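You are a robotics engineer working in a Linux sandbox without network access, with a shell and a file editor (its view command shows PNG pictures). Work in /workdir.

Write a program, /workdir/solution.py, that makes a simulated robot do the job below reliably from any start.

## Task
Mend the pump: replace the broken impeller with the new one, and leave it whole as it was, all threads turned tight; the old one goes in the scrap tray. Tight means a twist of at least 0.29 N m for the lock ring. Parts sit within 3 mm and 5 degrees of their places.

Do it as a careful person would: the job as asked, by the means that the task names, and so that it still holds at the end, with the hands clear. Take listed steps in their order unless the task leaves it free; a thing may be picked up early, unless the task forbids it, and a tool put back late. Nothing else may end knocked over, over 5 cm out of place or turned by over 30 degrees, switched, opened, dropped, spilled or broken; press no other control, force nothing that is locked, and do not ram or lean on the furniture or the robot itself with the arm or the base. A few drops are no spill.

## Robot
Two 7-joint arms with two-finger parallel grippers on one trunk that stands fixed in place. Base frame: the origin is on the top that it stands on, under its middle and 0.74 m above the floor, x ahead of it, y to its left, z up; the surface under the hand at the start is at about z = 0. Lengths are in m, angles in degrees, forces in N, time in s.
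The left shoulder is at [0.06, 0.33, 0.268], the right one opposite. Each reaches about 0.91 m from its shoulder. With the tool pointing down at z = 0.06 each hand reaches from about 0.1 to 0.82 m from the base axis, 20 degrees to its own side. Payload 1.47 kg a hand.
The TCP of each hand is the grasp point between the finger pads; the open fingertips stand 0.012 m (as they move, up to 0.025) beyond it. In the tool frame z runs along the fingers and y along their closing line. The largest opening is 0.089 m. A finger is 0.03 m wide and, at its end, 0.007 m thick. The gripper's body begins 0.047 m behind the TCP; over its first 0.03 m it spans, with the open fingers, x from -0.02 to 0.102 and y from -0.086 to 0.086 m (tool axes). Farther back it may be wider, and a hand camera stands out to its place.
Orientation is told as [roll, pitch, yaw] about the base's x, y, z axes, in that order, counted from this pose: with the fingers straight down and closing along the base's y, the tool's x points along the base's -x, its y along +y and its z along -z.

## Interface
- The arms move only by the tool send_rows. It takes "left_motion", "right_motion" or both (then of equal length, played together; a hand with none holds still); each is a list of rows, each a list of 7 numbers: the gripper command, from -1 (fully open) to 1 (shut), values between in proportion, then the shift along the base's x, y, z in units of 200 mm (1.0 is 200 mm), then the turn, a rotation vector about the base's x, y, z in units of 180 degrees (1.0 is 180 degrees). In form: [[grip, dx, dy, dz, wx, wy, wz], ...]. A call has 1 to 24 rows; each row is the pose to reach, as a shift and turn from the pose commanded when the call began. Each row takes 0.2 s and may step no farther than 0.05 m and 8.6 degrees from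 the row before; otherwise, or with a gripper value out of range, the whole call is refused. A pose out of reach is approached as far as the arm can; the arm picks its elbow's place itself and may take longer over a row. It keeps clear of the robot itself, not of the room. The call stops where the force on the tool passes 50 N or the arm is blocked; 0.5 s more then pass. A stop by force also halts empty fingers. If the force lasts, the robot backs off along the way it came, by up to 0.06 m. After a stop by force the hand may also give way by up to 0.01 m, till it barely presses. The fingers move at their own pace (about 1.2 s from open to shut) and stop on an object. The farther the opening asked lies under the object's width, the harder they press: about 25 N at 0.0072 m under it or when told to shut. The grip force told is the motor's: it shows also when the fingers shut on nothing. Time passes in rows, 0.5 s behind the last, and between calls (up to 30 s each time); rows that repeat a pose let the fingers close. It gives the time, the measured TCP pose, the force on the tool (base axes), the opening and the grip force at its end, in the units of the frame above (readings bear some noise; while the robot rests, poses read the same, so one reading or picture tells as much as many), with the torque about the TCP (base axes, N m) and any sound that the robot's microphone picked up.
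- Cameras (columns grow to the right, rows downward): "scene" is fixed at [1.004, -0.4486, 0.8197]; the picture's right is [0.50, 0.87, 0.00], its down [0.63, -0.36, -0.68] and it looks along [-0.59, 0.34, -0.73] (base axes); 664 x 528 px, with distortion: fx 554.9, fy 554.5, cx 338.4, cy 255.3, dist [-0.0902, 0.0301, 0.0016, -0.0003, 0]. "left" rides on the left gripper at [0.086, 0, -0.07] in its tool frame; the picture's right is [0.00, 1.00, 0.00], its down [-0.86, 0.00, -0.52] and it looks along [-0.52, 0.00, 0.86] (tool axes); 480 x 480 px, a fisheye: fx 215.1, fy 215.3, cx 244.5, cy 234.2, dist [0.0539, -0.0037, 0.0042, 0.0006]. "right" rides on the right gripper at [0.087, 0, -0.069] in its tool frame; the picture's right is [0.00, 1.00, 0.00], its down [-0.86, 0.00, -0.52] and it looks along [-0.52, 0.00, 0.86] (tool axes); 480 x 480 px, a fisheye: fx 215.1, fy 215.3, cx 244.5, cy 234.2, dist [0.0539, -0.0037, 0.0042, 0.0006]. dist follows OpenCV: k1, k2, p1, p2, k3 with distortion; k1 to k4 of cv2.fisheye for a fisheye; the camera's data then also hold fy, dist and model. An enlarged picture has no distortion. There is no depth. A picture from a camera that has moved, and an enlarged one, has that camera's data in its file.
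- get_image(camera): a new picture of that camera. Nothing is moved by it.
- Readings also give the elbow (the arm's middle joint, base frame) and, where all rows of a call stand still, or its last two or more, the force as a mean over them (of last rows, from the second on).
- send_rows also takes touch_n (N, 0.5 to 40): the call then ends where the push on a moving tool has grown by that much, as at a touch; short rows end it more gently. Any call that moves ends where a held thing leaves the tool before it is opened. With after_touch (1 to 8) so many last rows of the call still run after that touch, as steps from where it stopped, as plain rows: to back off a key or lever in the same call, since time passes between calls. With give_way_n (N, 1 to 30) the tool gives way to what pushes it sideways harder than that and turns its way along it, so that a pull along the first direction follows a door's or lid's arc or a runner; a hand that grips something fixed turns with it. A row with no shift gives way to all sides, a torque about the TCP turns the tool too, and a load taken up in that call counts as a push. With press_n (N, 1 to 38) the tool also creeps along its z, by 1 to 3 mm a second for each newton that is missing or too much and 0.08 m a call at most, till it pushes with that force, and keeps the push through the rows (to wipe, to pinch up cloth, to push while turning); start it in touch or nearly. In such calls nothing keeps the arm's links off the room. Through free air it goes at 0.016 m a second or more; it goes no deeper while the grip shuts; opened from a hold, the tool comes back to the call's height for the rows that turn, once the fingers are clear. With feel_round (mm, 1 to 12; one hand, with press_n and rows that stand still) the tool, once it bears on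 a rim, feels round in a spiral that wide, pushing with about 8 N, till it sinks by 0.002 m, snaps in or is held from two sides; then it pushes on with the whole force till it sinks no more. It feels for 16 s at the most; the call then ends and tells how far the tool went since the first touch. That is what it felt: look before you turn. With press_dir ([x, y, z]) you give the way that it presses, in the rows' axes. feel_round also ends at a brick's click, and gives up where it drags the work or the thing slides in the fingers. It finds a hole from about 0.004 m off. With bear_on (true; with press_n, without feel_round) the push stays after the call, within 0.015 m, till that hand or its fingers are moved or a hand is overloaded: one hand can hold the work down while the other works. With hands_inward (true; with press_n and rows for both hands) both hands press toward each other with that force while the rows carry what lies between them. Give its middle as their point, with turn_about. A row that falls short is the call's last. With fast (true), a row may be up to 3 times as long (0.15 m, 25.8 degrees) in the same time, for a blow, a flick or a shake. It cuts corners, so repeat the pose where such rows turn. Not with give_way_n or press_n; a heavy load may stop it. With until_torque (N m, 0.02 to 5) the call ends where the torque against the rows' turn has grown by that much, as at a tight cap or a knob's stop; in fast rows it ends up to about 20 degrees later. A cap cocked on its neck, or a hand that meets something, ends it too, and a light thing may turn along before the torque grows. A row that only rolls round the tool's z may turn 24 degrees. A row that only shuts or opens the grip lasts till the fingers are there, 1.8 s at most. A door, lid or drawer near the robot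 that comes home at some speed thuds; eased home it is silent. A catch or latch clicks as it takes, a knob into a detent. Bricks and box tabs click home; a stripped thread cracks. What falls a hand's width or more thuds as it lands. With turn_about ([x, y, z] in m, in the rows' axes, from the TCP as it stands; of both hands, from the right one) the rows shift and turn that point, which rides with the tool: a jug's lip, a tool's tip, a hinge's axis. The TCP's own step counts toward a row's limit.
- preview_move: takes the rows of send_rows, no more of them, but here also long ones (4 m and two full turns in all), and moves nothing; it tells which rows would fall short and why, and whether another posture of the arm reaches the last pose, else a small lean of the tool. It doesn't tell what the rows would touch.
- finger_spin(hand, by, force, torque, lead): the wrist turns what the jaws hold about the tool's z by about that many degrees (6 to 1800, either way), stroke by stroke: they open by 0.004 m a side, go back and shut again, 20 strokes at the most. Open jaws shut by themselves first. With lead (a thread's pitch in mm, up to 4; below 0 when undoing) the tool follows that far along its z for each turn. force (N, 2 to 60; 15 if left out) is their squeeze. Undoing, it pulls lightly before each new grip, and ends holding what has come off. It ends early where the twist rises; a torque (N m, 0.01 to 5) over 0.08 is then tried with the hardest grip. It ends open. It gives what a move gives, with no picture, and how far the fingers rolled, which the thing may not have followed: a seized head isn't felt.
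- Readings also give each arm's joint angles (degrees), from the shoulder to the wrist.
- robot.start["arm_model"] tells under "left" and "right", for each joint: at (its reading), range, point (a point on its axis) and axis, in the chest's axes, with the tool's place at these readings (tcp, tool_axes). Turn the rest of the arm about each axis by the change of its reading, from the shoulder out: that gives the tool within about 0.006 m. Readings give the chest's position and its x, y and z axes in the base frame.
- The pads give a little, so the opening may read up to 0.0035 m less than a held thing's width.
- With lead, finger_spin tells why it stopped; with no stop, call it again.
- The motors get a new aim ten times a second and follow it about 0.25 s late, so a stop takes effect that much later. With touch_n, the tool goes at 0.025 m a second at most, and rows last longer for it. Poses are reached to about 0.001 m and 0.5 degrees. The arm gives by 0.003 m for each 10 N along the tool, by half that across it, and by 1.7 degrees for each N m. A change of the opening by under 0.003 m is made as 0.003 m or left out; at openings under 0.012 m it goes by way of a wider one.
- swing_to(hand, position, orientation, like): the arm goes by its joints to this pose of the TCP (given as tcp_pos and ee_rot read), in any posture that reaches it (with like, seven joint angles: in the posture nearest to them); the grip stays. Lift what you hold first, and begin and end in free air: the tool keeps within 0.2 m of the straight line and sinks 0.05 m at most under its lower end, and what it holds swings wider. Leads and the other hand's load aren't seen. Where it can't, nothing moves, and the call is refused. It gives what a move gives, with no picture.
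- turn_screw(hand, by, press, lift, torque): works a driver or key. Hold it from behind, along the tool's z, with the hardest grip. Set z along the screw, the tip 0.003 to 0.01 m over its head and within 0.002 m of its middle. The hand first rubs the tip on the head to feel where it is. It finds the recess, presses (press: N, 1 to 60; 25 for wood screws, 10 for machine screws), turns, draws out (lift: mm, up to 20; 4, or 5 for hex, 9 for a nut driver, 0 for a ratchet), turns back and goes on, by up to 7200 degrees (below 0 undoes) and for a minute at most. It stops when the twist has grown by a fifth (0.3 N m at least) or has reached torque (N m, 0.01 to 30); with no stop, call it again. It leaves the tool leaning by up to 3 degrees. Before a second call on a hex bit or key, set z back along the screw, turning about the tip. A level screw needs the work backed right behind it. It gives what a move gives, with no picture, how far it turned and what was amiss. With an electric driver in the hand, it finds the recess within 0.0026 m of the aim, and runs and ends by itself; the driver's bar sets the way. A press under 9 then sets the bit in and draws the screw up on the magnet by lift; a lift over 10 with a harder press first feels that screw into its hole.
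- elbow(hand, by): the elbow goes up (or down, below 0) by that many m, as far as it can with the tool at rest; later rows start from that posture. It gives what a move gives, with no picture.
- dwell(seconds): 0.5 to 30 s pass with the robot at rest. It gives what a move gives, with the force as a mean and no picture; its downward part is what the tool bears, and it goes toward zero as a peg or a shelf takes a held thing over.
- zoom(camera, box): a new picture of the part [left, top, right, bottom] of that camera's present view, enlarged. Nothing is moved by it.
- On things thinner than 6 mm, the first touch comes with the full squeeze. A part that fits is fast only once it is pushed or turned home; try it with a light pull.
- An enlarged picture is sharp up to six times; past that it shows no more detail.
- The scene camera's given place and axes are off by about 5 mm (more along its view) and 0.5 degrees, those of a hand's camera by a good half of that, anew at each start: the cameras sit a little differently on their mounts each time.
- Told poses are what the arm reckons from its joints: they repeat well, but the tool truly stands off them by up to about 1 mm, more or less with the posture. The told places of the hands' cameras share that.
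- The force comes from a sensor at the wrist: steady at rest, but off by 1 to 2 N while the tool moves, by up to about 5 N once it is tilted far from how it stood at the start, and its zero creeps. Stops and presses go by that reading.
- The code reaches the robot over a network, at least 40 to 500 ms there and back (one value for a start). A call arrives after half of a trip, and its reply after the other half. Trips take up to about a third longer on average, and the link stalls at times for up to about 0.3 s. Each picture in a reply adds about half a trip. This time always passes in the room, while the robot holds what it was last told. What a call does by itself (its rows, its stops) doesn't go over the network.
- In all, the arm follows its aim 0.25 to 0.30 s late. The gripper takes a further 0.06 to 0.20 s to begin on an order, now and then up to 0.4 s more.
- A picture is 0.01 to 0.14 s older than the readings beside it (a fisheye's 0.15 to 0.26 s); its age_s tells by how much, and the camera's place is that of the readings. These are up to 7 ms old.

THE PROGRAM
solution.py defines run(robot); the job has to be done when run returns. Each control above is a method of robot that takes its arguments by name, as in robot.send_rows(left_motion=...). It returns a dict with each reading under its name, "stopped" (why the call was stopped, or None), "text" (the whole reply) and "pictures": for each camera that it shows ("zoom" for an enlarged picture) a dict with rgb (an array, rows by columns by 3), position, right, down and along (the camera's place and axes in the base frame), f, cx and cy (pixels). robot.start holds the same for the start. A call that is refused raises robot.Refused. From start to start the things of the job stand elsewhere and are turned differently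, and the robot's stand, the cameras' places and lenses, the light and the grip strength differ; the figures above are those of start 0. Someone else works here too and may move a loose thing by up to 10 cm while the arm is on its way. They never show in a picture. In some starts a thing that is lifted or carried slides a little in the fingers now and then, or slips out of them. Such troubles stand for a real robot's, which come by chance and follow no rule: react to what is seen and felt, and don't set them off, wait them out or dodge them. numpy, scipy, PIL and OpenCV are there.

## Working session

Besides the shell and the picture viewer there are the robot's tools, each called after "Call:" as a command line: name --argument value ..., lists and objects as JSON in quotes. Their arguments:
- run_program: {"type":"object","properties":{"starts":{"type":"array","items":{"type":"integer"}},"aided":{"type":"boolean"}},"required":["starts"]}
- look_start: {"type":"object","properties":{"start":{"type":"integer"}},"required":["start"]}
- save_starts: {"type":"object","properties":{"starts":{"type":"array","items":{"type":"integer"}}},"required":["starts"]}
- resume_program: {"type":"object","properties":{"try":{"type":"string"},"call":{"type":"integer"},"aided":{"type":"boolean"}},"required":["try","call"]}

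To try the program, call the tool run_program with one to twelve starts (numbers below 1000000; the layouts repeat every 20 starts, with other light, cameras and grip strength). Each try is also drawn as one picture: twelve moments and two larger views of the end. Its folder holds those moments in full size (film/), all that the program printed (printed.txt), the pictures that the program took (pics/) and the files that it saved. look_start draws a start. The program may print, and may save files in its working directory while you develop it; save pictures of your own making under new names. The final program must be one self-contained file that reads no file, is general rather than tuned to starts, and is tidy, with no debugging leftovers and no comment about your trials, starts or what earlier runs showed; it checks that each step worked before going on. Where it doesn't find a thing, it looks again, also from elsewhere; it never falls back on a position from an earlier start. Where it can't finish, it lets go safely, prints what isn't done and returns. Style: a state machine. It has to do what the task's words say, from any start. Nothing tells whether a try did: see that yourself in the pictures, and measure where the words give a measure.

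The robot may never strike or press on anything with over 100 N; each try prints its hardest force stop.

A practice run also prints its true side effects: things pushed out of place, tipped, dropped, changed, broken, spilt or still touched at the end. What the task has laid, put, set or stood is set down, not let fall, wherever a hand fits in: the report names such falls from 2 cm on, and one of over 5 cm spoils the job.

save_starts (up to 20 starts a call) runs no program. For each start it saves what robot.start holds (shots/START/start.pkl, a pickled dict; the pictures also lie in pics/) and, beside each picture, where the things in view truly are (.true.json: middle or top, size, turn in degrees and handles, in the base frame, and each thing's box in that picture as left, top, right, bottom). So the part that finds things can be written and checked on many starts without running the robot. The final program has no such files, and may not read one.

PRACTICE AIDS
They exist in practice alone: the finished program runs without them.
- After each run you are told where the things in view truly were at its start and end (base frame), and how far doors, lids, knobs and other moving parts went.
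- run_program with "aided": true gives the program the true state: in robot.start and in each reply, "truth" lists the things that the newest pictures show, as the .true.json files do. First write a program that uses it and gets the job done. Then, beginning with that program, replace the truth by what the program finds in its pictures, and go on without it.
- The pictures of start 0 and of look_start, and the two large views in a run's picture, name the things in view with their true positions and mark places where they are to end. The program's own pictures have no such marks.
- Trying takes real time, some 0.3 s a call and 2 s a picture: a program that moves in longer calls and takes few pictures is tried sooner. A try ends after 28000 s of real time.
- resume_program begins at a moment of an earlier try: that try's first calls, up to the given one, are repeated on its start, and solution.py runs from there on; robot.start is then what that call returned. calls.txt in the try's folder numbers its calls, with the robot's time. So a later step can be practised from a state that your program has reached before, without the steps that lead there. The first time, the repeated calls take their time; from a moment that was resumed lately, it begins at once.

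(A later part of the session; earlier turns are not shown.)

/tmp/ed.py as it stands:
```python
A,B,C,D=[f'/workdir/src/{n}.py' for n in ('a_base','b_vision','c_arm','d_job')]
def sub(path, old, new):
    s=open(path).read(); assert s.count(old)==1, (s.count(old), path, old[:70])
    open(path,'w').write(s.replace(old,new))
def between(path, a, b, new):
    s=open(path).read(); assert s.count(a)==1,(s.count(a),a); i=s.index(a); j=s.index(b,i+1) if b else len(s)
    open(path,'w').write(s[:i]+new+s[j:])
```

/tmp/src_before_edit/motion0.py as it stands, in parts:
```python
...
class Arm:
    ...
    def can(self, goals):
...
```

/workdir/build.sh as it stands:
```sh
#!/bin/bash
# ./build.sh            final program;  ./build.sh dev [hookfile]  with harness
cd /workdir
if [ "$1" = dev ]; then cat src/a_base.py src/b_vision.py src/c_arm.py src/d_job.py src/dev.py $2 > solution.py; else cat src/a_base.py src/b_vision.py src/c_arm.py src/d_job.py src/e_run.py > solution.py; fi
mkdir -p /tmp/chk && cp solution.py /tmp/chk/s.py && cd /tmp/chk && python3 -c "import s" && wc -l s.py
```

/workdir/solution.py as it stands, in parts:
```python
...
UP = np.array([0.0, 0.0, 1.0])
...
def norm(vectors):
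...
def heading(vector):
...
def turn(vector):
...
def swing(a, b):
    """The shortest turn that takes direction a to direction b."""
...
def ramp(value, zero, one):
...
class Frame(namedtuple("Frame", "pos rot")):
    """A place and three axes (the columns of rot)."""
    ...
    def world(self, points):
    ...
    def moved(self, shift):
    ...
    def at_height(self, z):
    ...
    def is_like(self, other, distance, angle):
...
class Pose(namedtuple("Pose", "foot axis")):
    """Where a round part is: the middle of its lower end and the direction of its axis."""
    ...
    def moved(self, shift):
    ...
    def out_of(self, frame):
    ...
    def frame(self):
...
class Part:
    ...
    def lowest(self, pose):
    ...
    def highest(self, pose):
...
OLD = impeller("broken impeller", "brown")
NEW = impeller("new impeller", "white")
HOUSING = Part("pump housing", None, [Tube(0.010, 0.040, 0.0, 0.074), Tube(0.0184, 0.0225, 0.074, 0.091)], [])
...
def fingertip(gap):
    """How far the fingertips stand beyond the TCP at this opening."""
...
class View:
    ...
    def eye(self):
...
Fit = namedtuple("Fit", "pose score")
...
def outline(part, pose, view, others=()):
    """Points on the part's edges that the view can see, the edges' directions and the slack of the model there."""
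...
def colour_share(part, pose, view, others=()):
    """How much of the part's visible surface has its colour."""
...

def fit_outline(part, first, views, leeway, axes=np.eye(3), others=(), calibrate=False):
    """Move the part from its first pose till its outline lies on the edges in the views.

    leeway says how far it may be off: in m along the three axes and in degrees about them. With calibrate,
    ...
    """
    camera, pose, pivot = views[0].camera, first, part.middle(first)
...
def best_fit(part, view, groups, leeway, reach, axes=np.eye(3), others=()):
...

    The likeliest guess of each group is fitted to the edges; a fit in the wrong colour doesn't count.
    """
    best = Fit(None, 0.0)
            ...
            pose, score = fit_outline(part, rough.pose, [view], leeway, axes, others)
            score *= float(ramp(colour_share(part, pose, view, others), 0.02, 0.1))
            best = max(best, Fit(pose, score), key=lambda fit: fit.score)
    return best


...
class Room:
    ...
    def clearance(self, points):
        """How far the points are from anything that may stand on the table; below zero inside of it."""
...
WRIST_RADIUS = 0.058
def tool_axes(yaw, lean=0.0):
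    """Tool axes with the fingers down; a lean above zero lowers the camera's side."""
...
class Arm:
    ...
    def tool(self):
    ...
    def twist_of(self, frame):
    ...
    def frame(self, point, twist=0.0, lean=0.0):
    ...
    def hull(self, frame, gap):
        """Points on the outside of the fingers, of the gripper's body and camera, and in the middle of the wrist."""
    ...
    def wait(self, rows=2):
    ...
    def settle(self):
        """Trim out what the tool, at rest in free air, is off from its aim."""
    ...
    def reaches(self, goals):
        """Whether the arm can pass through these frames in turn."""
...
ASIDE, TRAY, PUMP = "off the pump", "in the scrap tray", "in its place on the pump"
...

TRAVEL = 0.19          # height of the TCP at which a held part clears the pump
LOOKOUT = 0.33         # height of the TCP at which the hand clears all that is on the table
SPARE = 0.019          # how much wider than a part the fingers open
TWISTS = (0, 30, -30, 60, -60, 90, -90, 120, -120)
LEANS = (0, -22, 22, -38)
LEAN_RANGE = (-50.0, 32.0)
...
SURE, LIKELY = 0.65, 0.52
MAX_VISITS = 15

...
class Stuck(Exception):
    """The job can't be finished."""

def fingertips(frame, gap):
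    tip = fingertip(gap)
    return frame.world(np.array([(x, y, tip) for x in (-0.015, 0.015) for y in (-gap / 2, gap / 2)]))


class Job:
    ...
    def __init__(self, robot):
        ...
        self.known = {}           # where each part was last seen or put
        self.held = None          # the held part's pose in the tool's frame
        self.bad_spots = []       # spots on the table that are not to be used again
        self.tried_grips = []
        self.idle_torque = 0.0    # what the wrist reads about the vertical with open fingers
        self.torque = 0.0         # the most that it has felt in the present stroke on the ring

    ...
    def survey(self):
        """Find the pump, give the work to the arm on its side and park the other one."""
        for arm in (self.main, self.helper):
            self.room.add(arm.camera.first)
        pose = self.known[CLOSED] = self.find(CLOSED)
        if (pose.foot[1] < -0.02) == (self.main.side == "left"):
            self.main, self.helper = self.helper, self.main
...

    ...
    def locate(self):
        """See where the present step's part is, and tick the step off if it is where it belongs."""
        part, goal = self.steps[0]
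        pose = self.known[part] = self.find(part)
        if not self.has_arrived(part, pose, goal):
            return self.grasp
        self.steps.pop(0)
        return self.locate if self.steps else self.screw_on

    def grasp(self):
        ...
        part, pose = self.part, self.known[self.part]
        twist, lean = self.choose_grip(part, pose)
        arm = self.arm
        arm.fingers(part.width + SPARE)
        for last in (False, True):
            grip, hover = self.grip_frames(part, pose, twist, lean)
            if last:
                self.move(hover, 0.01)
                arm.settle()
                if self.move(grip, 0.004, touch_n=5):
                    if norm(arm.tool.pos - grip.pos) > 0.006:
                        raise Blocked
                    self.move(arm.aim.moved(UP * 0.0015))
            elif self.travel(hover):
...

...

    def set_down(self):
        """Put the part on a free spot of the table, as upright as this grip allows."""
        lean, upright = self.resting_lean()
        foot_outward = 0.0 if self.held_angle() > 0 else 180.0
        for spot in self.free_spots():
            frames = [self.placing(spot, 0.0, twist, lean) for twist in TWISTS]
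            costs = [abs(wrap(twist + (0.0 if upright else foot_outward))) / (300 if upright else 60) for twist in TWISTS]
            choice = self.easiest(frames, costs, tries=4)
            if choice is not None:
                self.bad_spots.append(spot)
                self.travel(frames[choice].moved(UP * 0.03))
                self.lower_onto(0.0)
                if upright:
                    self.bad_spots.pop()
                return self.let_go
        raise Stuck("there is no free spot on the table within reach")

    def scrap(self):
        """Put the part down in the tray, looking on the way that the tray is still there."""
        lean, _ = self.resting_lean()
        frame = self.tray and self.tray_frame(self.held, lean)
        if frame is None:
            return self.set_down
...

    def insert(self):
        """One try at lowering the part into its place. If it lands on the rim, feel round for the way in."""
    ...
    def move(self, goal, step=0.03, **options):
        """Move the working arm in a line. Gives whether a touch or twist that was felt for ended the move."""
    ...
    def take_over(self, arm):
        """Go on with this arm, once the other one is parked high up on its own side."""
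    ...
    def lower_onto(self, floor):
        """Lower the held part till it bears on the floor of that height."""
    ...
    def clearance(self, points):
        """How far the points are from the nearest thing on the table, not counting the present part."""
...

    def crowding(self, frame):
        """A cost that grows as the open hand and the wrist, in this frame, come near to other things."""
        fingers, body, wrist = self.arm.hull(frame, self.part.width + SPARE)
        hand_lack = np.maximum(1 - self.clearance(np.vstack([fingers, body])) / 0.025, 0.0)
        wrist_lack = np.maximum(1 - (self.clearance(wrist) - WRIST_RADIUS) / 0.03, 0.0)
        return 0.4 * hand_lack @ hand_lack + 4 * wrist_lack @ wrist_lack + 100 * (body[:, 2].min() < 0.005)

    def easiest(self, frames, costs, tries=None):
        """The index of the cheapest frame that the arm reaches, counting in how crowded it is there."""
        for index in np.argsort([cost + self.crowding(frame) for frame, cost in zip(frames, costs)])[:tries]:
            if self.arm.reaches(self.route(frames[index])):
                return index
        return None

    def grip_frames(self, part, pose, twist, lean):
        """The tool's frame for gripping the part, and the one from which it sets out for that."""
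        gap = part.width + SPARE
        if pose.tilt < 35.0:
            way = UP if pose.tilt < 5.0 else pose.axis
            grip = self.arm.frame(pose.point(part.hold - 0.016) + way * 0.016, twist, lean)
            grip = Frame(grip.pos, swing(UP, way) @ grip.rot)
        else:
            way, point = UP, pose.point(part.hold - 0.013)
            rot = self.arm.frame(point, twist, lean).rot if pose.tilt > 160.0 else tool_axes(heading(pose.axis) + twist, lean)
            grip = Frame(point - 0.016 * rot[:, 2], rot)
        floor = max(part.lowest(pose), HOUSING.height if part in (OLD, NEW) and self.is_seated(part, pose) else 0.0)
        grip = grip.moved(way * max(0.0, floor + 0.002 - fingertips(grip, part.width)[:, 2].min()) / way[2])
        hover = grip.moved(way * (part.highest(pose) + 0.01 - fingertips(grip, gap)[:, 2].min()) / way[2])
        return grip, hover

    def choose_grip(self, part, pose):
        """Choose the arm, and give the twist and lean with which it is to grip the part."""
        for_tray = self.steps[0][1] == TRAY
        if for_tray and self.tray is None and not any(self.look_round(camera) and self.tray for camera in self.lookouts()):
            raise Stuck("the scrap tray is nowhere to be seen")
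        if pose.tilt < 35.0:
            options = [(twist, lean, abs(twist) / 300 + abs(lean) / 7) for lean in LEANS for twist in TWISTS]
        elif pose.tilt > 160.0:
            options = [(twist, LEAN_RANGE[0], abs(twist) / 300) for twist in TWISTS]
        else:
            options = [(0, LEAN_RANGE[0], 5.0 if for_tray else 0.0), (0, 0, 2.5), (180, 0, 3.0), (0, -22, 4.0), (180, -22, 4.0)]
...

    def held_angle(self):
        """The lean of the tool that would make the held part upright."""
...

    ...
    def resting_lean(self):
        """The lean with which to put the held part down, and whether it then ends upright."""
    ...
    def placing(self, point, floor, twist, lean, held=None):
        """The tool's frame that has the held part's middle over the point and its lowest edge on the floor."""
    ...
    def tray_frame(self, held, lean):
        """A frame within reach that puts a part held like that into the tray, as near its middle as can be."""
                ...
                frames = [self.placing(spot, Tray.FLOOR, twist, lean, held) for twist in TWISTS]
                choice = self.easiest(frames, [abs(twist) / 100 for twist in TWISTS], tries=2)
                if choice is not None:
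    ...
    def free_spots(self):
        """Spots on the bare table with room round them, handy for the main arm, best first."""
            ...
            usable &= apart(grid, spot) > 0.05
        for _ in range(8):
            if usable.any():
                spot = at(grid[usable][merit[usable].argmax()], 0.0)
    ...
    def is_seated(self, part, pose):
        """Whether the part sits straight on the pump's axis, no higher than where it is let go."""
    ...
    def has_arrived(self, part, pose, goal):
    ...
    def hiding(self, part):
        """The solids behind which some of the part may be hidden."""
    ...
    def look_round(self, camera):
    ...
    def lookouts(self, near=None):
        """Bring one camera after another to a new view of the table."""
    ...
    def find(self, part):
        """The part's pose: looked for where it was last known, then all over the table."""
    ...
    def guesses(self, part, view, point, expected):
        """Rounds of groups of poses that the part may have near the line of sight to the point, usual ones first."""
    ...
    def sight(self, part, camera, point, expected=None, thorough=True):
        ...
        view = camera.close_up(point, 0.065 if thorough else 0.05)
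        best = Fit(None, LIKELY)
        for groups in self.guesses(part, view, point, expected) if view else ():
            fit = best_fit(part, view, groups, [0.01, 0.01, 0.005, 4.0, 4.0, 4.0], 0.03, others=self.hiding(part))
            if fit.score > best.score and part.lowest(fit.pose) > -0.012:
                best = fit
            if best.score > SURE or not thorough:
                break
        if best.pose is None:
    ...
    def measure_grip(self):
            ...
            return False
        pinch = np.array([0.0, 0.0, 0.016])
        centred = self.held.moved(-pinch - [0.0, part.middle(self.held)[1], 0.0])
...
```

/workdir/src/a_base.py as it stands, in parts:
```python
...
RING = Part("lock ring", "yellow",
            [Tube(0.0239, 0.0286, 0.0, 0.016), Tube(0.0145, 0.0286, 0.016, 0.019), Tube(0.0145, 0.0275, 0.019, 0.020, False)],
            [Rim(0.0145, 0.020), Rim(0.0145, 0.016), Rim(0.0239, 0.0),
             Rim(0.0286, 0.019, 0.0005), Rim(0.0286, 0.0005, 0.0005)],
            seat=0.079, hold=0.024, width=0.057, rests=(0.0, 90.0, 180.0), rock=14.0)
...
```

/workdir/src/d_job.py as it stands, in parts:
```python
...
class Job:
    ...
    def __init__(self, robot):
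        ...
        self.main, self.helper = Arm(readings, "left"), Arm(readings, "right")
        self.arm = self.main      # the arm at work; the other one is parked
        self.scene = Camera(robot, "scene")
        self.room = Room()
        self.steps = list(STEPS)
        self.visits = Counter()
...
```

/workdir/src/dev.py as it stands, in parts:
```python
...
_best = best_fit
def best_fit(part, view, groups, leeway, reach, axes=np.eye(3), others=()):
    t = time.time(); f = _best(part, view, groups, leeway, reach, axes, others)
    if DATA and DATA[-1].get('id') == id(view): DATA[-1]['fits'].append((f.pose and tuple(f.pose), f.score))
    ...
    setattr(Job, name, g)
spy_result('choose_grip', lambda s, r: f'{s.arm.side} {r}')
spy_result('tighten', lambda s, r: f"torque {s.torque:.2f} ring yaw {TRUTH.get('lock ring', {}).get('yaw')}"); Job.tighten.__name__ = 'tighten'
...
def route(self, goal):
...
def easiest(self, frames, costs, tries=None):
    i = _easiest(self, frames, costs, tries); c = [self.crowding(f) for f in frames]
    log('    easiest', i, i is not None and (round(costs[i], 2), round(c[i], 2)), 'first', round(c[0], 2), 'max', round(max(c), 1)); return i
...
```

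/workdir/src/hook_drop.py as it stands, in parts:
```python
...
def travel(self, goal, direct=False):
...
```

```bash
cd /workdir && cp -r src /tmp/src_before_grips && cat > /tmp/p1.py <<'EOF'
import sys; sys.path.insert(0,'/tmp')
from ed import *
# --- few visible points count for less
sub(B,'def fit_outline(part, first, views, leeway, axes=np.eye(3), others=(), calibrate=False):','def fit_outline(part, first, views, leeway, axes=np.eye(3), others=(), calibrate=False):')
sub(D,'''            if fit.score > best.score and part.lowest(fit.pose) > -0.012:
                best = fit
''','''            if fit.score > best.score and part.lowest(fit.pose) > -0.012:
                shown = min(len(outline(part, fit.pose, view, others)[0]) / ENOUGH_POINTS, 1.0)
                best = max(best, Fit(fit.pose, fit.score * shown), key=lambda fit: fit.score)
''')
sub(D,'''        best = Fit(None, LIKELY)
        for groups in self.guesses(part, view, point, expected) if view else ():
            fit = best_fit(part, view, groups, [0.01, 0.01, 0.005, 4.0, 4.0, 4.0], 0.03, others=self.hiding(part))
            if fit.score > best.score and part.lowest(fit.pose) > -0.012:
                shown = min(len(outline(part, fit.pose, view, others)[0]) / ENOUGH_POINTS, 1.0)
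                best = max(best, Fit(fit.pose, fit.score * shown), key=lambda fit: fit.score)
''','''        best = Fit(None, LIKELY)
        for groups in self.guesses(part, view, point, expected) if view else ():
            fit = best_fit(part, view, groups, [0.01, 0.01, 0.005, 4.0, 4.0, 4.0], 0.03,
                           others=self.hiding(part), enough=65)
            if fit.score > best.score and part.lowest(fit.pose) > -0.012:
                best = fit
''')
sub(B,'''def best_fit(part, view, groups, leeway, reach, axes=np.eye(3), others=()):''','''def best_fit(part, view, groups, leeway, reach, axes=np.eye(3), others=(), enough=20):''')
sub(B,'''    The likeliest guess of each group is fitted to the edges; a fit in the wrong colour doesn't count.
''','''    The likeliest guess of each group is fitted to the edges. A fit in the wrong colour doesn't count,
    and one of which the view shows less than enough points counts for less.
''')
sub(B,'''            score *= float(ramp(colour_share(part, pose, view, others), 0.02, 0.1))
''','''            score *= float(ramp(colour_share(part, pose, view, others), 0.02, 0.1))
            score *= min(len(outline(part, pose, view, others)[0]) / enough, 1.0)
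''')
sub('/workdir/src/dev.py','''def best_fit(part, view, groups, leeway, reach, axes=np.eye(3), others=()):
    t = time.time(); f = _best(part, view, groups, leeway, reach, axes, others)''','''def best_fit(part, view, groups, leeway, reach, axes=np.eye(3), others=(), **k):
    t = time.time(); f = _best(part, view, groups, leeway, reach, axes, others, **k)''')
sub('/workdir/src/dev.py','c = [self.crowding(f) for f in frames]','c = [max(map(self.crowding, f)) for f in frames]')
sub('/workdir/src/dev.py',"f'{s.arm.side} {r}')","f'{s.arm.side} {tuple(r)}')")

# --- grips
sub(D,'''TRAVEL = 0.19 ''','''# A way to take a part: along its axis or across it. A grip across may be rolled about the axis and shifted along it.
Grip = namedtuple("Grip", "across twist lean roll shift", defaults=[0.0, 0.0])

TRAVEL = 0.19 ''')
sub(D,'MAX_VISITS = 15','MAX_VISITS = 24')
sub(D,'''        self.tried_grips = []
''','''        self.tried_grips = []
        self.retakes = 0          # tries left to pick up a part that has fallen to where it belongs
''')
sub(D,'''        """See where the present step's part is, and tick the step off if it is where it belongs."""
        part, goal = self.steps[0]
        pose = self.known[part] = self.find(part)
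        if not self.has_arrived(part, pose, goal):
            return self.grasp
        self.steps.pop(0)
''','''        """See where the present step's part is, and tick the step off if it has been put where it belongs."""
        part, goal = self.steps[0]
        pose = self.known[part] = self.find(part)
        if not self.has_arrived(part, pose, goal):
            return self.grasp
        if self.retakes and goal != ASIDE:
            self.retakes -= 1
            return self.grasp
        self.retakes = 0
        self.steps.pop(0)
''')
sub(D,'''        twist, lean = self.choose_grip(part, pose)
        arm = self.arm
        arm.fingers(part.width + SPARE)
        for last in (False, True):
            grip, hover = self.grip_frames(part, pose, twist, lean)
            if last:
                self.move(hover, 0.01)
                arm.settle()
                if self.move(grip, 0.004, touch_n=5):
                    if norm(arm.tool.pos - grip.pos) > 0.006:
                        raise Blocked
''','''        grip = self.choose_grip(part, pose)
        arm = self.arm
        arm.fingers(part.width + SPARE)
        for last in (False, True):
            hover, goal = self.grip_frames(part, pose, grip)
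            if last:
                if not hover.is_like(arm.aim, 0.02, 20.0):
                    return self.back_off
                if self.move(hover, 0.005, touch_n=6):
                    raise Blocked
                arm.settle()
                if self.move(goal, 0.004, touch_n=5):
                    if norm(arm.tool.pos - goal.pos) > 0.006:
                        raise Blocked
''')
between(D,'    def set_down(self):','    def scrap(self):','''    def set_down(self):
        """Put the part on a free spot of the table: upright if this grip allows, else so that the next one can."""
        lean, upright = self.resting_lean()
        spots = [(spot, twist, rank / 6) for rank, spot in enumerate(self.free_spots()) for twist in TWISTS]
        frames = [self.placing(spot, 0.0, twist, lean) for spot, twist, _ in spots]
        choice = None
        if not upright:
            plans = [self.with_regrip(frame) for frame in frames]
            costs = [cost + abs(self.arm.twist_of(plan[-1])) / 100 for plan, (_, _, cost) in zip(plans, spots)]
            choice = self.easiest(plans, costs, tries=40)
        if choice is None:
            choice = self.easiest([[frame] for frame in frames], [cost + abs(twist) / 300 for _, twist, cost in spots])
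        if choice is None:
            raise Stuck("there is no free spot on the table within reach")
        self.bad_spots.append(spots[choice][0])
        self.travel(frames[choice].moved(UP * 0.03))
        self.lower_onto(0.0)
        if upright:
            self.bad_spots.pop()
        return self.let_go

''')
sub(D,'''        self.held = None
        self.arm.fingers(self.part.width + SPARE)
        self.move(self.arm.aim.moved(UP * 0.04), 0.01)
''','''        self.held, self.retakes = None, 0
        self.arm.fingers(self.part.width + SPARE)
        self.move(self.arm.aim.moved(UP * 0.04), 0.01)
''')
sub(D,'''        self.held = None
        self.arm.wait(10)
''','''        self.held, self.retakes = None, 4
        self.arm.wait(10)
''')
between(D,'    def crowding(self, frame):','    def held_angle(self):','''    def crowding(self, frame):
        """A cost that grows as the open hand and the wrist, in this frame, come near to other things."""
        fingers, body, wrist = self.arm.hull(frame, self.part.width + SPARE)
        hand_lack = np.maximum(1 - self.clearance(np.vstack([fingers, body])) / 0.025, 0.0)
        wrist_lack = np.maximum(1 - (self.clearance(wrist) - WRIST_RADIUS) / 0.03, 0.0)
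        overlap = np.maximum(hand_lack - 1, 0.0).sum()
        return 0.4 * hand_lack @ hand_lack + 4 * (overlap + wrist_lack @ wrist_lack) + 100 * (body[:, 2].min() < 0.005)

    def easiest(self, plans, costs, tries=None):
        """The index of the cheapest plan (frames to go to in turn) within reach, counting in how crowded it is."""
        totals = [cost + max(map(self.crowding, plan)) for plan, cost in zip(plans, costs)]
        for index in np.argsort(totals)[:tries]:
            first, *rest = plans[index]
            if self.arm.reaches(self.route(first) + rest):
                return index
        return None

    def grips(self, pose):
        """The ways to take the present part in this pose and their costs, the best way first."""
        if pose.tilt > 160.0:
            return [(Grip(False, twist, LEAN_RANGE[0]), abs(twist) / 300) for twist in TWISTS]
        along = [(Grip(False, twist, lean), abs(twist) / 300 + abs(lean) / 7) for lean in LEANS for twist in TWISTS]
        ways = [(0, 0, 2.5), (180, 0, 3.0), (0, -22, 4.0), (180, -22, 4.0), (0, 22, 4.0), (180, 22, 4.0)]
        if pose.tilt > 35.0:
            along, ways = [], [(0, LEAN_RANGE[0], 5.0 if self.steps[0][1] == TRAY else 0.0)] + ways
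        across = [(Grip(True, twist, lean, roll, shift), cost + abs(roll) / 10 + 200 * abs(shift))
                  for twist, lean, cost in ways for roll in (0, 25, -25) for shift in (0.0, 0.009, -0.009)]
        return along + across if pose.tilt > 10.0 else along

    def grip_frames(self, part, pose, grip):
        """The tool's frame from which it sets out to take the part, and the one in which it shuts on it."""
        if grip.across:
            roll = turn(pose.axis * grip.roll)
            way, rot = roll @ UP, roll @ tool_axes(heading(pose.axis) + grip.twist, grip.lean)
            goal = Frame(pose.point(part.hold - 0.013) - rot @ [grip.shift, 0.0, PINCH], rot)
        elif pose.tilt > 90.0:
            way, goal = UP, self.arm.frame(pose.point(part.hold - 0.013), grip.twist, grip.lean)
            goal = goal.moved(-PINCH * goal.rot[:, 2])
        else:
            way = UP if pose.tilt < 5.0 else pose.axis
            goal = self.arm.frame(pose.point(part.hold - PINCH) + way * PINCH, grip.twist, grip.lean)
            goal = Frame(goal.pos, swing(UP, way) @ goal.rot)
        gap = part.width + SPARE
        floor = max(part.lowest(pose), HOUSING.height if part in (OLD, NEW) and self.is_seated(part, pose) else 0.0)
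        goal = goal.moved(way * max(0.0, floor + 0.002 - lowest_fingertip(goal, gap if grip.roll else part.width)) / way[2])
        return [goal.moved(way * (part.highest(pose) + 0.01 - lowest_fingertip(goal, gap)) / way[2]), goal]

    def choose_grip(self, part, pose):
        """Choose the arm, and give the grip with which it is to take the part."""
        for_tray = self.steps[0][1] == TRAY
        if for_tray and self.tray is None and not any(self.look_round(camera) and self.tray for camera in self.lookouts()):
            raise Stuck("the scrap tray is nowhere to be seen")
        grips = self.grips(pose)
        for arm in (self.main, self.helper):
            self.take_over(arm)
            plans = [self.grip_frames(part, pose, grip) for grip, _ in grips]
            costs = [cost + 3 * sum(plan[-1].is_like(tried, 0.006, 15.0) for tried in self.tried_grips)
                     for plan, (_, cost) in zip(plans, grips)]
            if for_tray and pose.tilt < 35.0:
                suited = [lean for lean in LEANS[:2] if self.tray_frame(Pose(UP * part.hold, -UP), lean)]
                costs = [cost + 20 * (not grip.across and grip.lean not in suited) for cost, (grip, _) in zip(costs, grips)]
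            choice = self.easiest(plans, costs)
            if choice is not None:
                self.tried_grips.append(plans[choice][-1])
                return grips[choice][0]
        raise Stuck(f"the {part.name} is out of reach")

    def with_regrip(self, frame):
        """The plan to put the held part down with the tool in this frame, and to take it again in the best way."""
        pose = self.held.out_of(frame)
        hover, goal = self.grip_frames(self.part, pose, self.grips(pose)[0][0])
        return [frame, frame.at_height(TRAVEL), hover.at_height(TRAVEL), goal]

''')
sub(D,'''def fingertips(frame, gap):
    tip = fingertip(gap)
    return frame.world(np.array([(x, y, tip) for x in (-0.015, 0.015) for y in (-gap / 2, gap / 2)]))
''','''def lowest_fingertip(frame, gap):
    corners = [(x, side * (gap / 2 + 0.007), fingertip(gap)) for x in (-0.015, 0.015) for side in (-1, 1)]
    return frame.world(np.array(corners))[:, 2].min()
''')
sub(D,'''SPARE = 0.019 ''','''PINCH = 0.016          # how far beyond the TCP the fingers pinch a part
SPARE = 0.019 ''')
sub(D,'pinch = np.array([0.0, 0.0, 0.016])','pinch = UP * PINCH')
sub(D,'''                choice = self.easiest(frames, [abs(twist) / 100 for twist in TWISTS], tries=2)''','''                choice = self.easiest([[frame] for frame in frames], [abs(twist) / 100 for twist in TWISTS], tries=2)''')
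sub(D,'for _ in range(8):\n            if usable.any():','for _ in range(14):\n            if usable.any():')
sub(D,'''        for arm in (self.main, self.helper):
            self.take_over(arm)
            for point, twist in plan:
''','''        first = max(self.visits[len(self.steps), "locate"] - 2, 0) % 5
        for arm in (self.main, self.helper):
            self.take_over(arm)
            for point, twist in plan[first:] + plan[:first]:
''')
EOF
python3 /tmp/p1.py && ./build.sh dev src/hook_drop.py && awk 'length>120' solution.py | wc -l
```

```text
1584 s.py
24
```

```bash
cd /workdir && cat > /tmp/p1.py <<'EOF'
import sys; sys.path.insert(0,'/tmp')
from ed import *
sub(D,'''        grip = self.choose_grip(part, pose)
        arm = self.arm
''','''        grip = self.choose_grip(part, pose)
        if grip is None:
            if not self.retakes:
                raise Stuck(f"the {part.name} is out of reach")
            self.retakes = 0
            return self.locate
        arm = self.arm
''')
sub(D,'''                return grips[choice][0]
        raise Stuck(f"the {part.name} is out of reach")
''','''                return grips[choice][0]
        return None
''')
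sub(D,'"""Choose the arm, and give the grip with which it is to take the part."""','"""Choose the arm, and give the grip with which it is to take the part; None if neither arm reaches it."""')
sub(D,'''"""The ways to take the present part in this pose and their costs, the best way first."""''','''"""The ways to take the present part in this pose, each with its cost."""''')
sub(D,'''        hover, goal = self.grip_frames(self.part, pose, self.grips(pose)[0][0])
''','''        grip, _ = min(self.grips(pose), key=lambda option: option[1])
        hover, goal = self.grip_frames(self.part, pose, grip)
''')
sub(D,'''        arm = self.arm
        arm.fingers(RING.width + SPARE)
        start = arm.frame(''','''        arm = self.main
        self.take_over(arm)
        arm.fingers(RING.width + SPARE)
        start = arm.frame(''')
sub('/workdir/src/dev.py',"f'{s.arm.side} {tuple(r)}')","f'{s.arm.side} {r and tuple(map(float, r))}'.replace('.0,', ',').replace('.0)', ')'))")
EOF
python3 /tmp/p1.py && ./build.sh dev src/hook_drop.py
```

```text
1591 s.py
```

Call:
run_program --starts '[18,0,1,2,6,9,12,16]' --aided true

```text
start 18: the program did not end by itself; ended at 729 s after 534 calls; force stops 0; side effects: pump worn is still touched; picture: runs/027_start18/film.png
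truly, at the start (base frame, m): new impeller middle [0.151, -0.056, 0.035], turned -148.0 degrees; pump cover middle [0.275, 0.1, 0.108], turned -90.0 degrees; lock ring middle [0.275, 0.1, 0.089], turned -90.0 degrees; broken impeller middle [0.275, 0.1, 0.075], turned -90.0 degrees; pump scrap top [0.275, 0.37, 0.004], turned -90.0 degrees; leaflet middle [0.577, 0.07, 0.133], turned -102.0 degrees; impeller holder middle [0.24, -0.09, 0.009], turned -90.0 degrees
truly, at the end (base frame, m): new impeller middle [0.151, -0.056, 0.035], turned -148.0 degrees; pump cover middle [0.441, 0.197, 0.023], turned 155.0 degrees; lock ring middle [0.485, 0.249, 0.01], turned -9.0 degrees; broken impeller middle [0.304, 0.028, 0.308], turned 150.0 degrees; pump scrap top [0.275, 0.372, 0.004], turned -90.0 degrees; leaflet middle [0.577, 0.07, 0.133], turned -102.0 degrees; impeller holder middle [0.24, -0.09, 0.009], turned -90.0 degrees

start 0: the program ran to its end; ended at 1139 s after 933 calls; force stops 0; side effects: pump ring is still touched; picture: runs/027_start0/film.png
truly, at the start (base frame, m): new impeller middle [0.673, -0.264, 0.035], turned -25.0 degrees; pump cover middle [0.55, -0.075, 0.108], turned 0.0 degrees; lock ring middle [0.55, -0.075, 0.089], turned 0.0 degrees; pump scrap top [0.28, -0.075, 0.004], turned 0.0 degrees; leaflet middle [0.534, 0.17, 0.133], turned 4.0 degrees; scrap tray middle [0.28, -0.075, 0.015], turned 0.0 degrees; impeller holder middle [0.623, -0.22, 0.009], turned -15.0 degrees
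truly, at the end (base frame, m): new impeller middle [0.55, -0.075, 0.075], turned -4.0 degrees; pump cover middle [0.55, -0.076, 0.108], turned 3.0 degrees; lock ring middle [0.428, -0.172, 0.172], turned 42.0 degrees; broken impeller middle [0.289, -0.073, 0.02], turned 11.0 degrees; pump scrap top [0.28, -0.075, 0.004], turned 0.0 degrees; scrap tray middle [0.28, -0.075, 0.015], turned 0.0 degrees; impeller holder middle [0.623, -0.22, 0.009], turned -15.0 degrees; leaflet middle [0.534, 0.17, 0.133], turned 4.0 degrees
Stopped: there is no free spot on the table within reach. Not done: the lock ring in its place on the pump; the lock ring turned tight.
{'grasp': 12, 'set_down': 5, 'insert': 6, 'recover': 4, 'back_off': 6}

start 1: the program ran to its end; ended at 1117 s after 980 calls; force stops 0; side effects: pump ring on the floor; picture: runs/027_start1/film.png
truly, at the start (base frame, m): new impeller middle [0.38, -0.03, 0.035], turned 90.0 degrees; pump cover middle [0.45, 0.075, 0.108], turned -180.0 degrees; lock ring middle [0.45, 0.075, 0.089], turned -180.0 degrees; pump scrap top [0.72, 0.075, 0.004], turned -180.0 degrees; leaflet middle [0.59, -0.211, 0.133], turned 173.0 degrees; impeller holder middle [0.26, 0.11, 0.009], turned -180.0 degrees
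truly, at the end (base frame, m): pump cover middle [0.449, 0.075, 0.108], turned 172.0 degrees; broken impeller middle [0.715, 0.073, 0.039], turned 102.0 degrees; pump scrap top [0.72, 0.075, 0.004], turned 180.0 degrees; leaflet middle [0.618, -0.358, 0.133], turned -160.0 degrees
Stopped: too many tries to locate. Not done: the lock ring in its place on the pump; the lock ring turned tight.
{'grasp': 29, 'set_down': 2, 'insert': 2, 'recover': 2, 'back_off': 26}

start 2: the program ran to its end; ended at 1641 s after 1126 calls; force stops 0; side effects: none; picture: runs/027_start2/film.png
truly, at the start (base frame, m): new impeller middle [0.153, -0.068, 0.035], turned 30.0 degrees; pump cover middle [0.275, 0.05, 0.108], turned -90.0 degrees; lock ring middle [0.275, 0.05, 0.089], turned -90.0 degrees; broken impeller middle [0.275, 0.05, 0.075], turned -90.0 degrees; pump scrap top [0.275, 0.32, 0.004], turned -90.0 degrees; leaflet middle [0.607, 0.079, 0.133], turned -101.0 degrees; scrap tray middle [0.275, 0.32, 0.015], turned -90.0 degrees
truly, at the end (base frame, m): pump cover middle [0.276, 0.05, 0.108], turned 140.0 degrees; lock ring middle [0.275, 0.05, 0.089], turned -82.0 degrees; broken impeller middle [0.27, 0.311, 0.02], turned 131.0 degrees; pump scrap top [0.275, 0.32, 0.004], turned -90.0 degrees; impeller holder middle [0.147, -0.135, 0.009], turned -119.0 degrees; leaflet middle [0.608, 0.079, 0.133], turned -101.0 degrees; scrap tray middle [0.275, 0.32, 0.015], turned -90.0 degrees
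The pump is mended; its lock ring was turned tight with 0.50 N m.
{'grasp': 20, 'set_down': 5, 'insert': 4, 'screw_on': 5, 'recover': 4, 'back_off': 13}

start 6: the program ran to its end; ended at 816 s after 517 calls; force stops 0; side effects: none; picture: runs/027_start6/film.png
truly, at the start (base frame, m): new impeller middle [0.661, -0.285, 0.035], turned 0.0 degrees; pump cover middle [0.55, -0.075, 0.108], turned 0.0 degrees; lock ring middle [0.55, -0.075, 0.089], turned 0.0 degrees; pump scrap top [0.28, -0.075, 0.004], turned 0.0 degrees; scrap tray middle [0.28, -0.075, 0.015], turned 0.0 degrees
truly, at the end (base frame, m): new impeller middle [0.55, -0.074, 0.075], turned 23.0 degrees; pump cover middle [0.55, -0.075, 0.108], turned 46.0 degrees; lock ring middle [0.55, -0.075, 0.089], turned -138.0 degrees; broken impeller middle [0.29, -0.071, 0.039], turned 108.0 degrees; pump scrap top [0.28, -0.075, 0.004], turned 0.0 degrees; impeller holder middle [0.74, -0.11, 0.009], turned 0.0 degrees; scrap tray middle [0.28, -0.075, 0.015], turned 0.0 degrees
The pump is mended; its lock ring was turned tight with 0.54 N m.
{'grasp': 8, 'set_down': 4, 'insert': 3, 'screw_on': 5, 'recover': 2, 'back_off': 2}

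start 9: the program ran to its end; ended at 2349 s after 1702 calls; force stops 0; side effects: none; picture: runs/027_start9/film.png
truly, at the start (base frame, m): new impeller middle [0.439, -0.04, 0.035], turned -122.0 degrees; pump cover middle [0.55, -0.075, 0.108], turned 0.0 degrees; lock ring middle [0.55, -0.075, 0.089], turned 0.0 degrees; pump scrap top [0.28, -0.075, 0.004], turned 0.0 degrees; scrap tray middle [0.28, -0.075, 0.015], turned 0.0 degrees; leaflet middle [0.677, 0.205, 0.133], turned -14.0 degrees
truly, at the end (base frame, m): new impeller middle [0.551, -0.075, 0.075], turned -138.0 degrees; pump cover middle [0.55, -0.075, 0.108], turned -29.0 degrees; lock ring middle [0.55, -0.075, 0.089], turned -102.0 degrees; broken impeller middle [0.28, -0.081, 0.039], turned -146.0 degrees; pump scrap top [0.276, -0.062, 0.004], turned 5.0 degrees; impeller holder middle [0.74, -0.11, 0.009], turned 0.0 degrees; leaflet middle [0.677, 0.205, 0.133], turned -14.0 degrees; scrap tray middle [0.276, -0.062, 0.015], turned 5.0 degrees
Stopped: the lock ring doesn't go home. Not done: the lock ring off the pump; the cover in its place on the pump; the lock ring in its place on the pump; the lock ring turned tight.
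{}

start 12: the program ran to its end; ended at 934 s after 618 calls; force stops 0; side effects: none; picture: runs/027_start12/film.png
truly, at the start (base frame, m): new impeller middle [0.66, 0.002, 0.035], turned -161.0 degrees; pump cover middle [0.55, -0.075, 0.108], turned 0.0 degrees; lock ring middle [0.55, -0.075, 0.089], turned 0.0 degrees; pump scrap top [0.28, -0.075, 0.004], turned 0.0 degrees; leaflet middle [0.513, 0.177, 0.133], turned 12.0 degrees; scrap tray middle [0.28, -0.075, 0.015], turned 0.0 degrees
truly, at the end (base frame, m): new impeller middle [0.55, -0.075, 0.075], turned -162.0 degrees; pump cover middle [0.55, -0.075, 0.108], turned 48.0 degrees; lock ring middle [0.55, -0.075, 0.089], turned 157.0 degrees; broken impeller middle [0.289, -0.069, 0.039], turned 21.0 degrees; pump scrap top [0.28, -0.075, 0.004], turned 0.0 degrees; leaflet middle [0.513, 0.177, 0.133], turned 12.0 degrees; impeller holder middle [0.74, -0.11, 0.009], turned 0.0 degrees; scrap tray middle [0.28, -0.075, 0.015], turned 0.0 degrees
The pump is mended; its lock ring was turned tight with 0.48 N m.
{'grasp': 10, 'set_down': 4, 'insert': 5, 'screw_on': 5, 'recover': 3, 'back_off': 3}

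start 16: the program ran to its end; ended at 876 s after 647 calls; force stops 0; side effects: none; picture: runs/027_start16/film.png
truly, at the start (base frame, m): new impeller middle [0.427, 0.241, 0.035], turned -45.0 degrees; pump cover middle [0.45, 0.075, 0.108], turned 180.0 degrees; lock ring middle [0.45, 0.075, 0.089], turned 180.0 degrees; pump scrap top [0.72, 0.075, 0.004], turned 180.0 degrees; leaflet middle [0.478, -0.282, 0.133], turned -163.0 degrees; impeller holder middle [0.371, 0.21, 0.009], turned -147.0 degrees
truly, at the end (base frame, m): pump cover middle [0.45, 0.074, 0.108], turned 165.0 degrees; lock ring middle [0.45, 0.075, 0.089], turned -106.0 degrees; broken impeller middle [0.715, 0.073, 0.039], turned -138.0 degrees; pump scrap top [0.72, 0.075, 0.004], turned 180.0 degrees; impeller holder middle [0.371, 0.21, 0.009], turned -147.0 degrees; scrap tray middle [0.72, 0.075, 0.015], turned 180.0 degrees; leaflet middle [0.478, -0.282, 0.133], turned -163.0 degrees
The pump is mended; its lock ring was turned tight with 0.56 N m.
{'grasp': 11, 'set_down': 5, 'insert': 4, 'screw_on': 5, 'recover': 4, 'back_off': 4}
```

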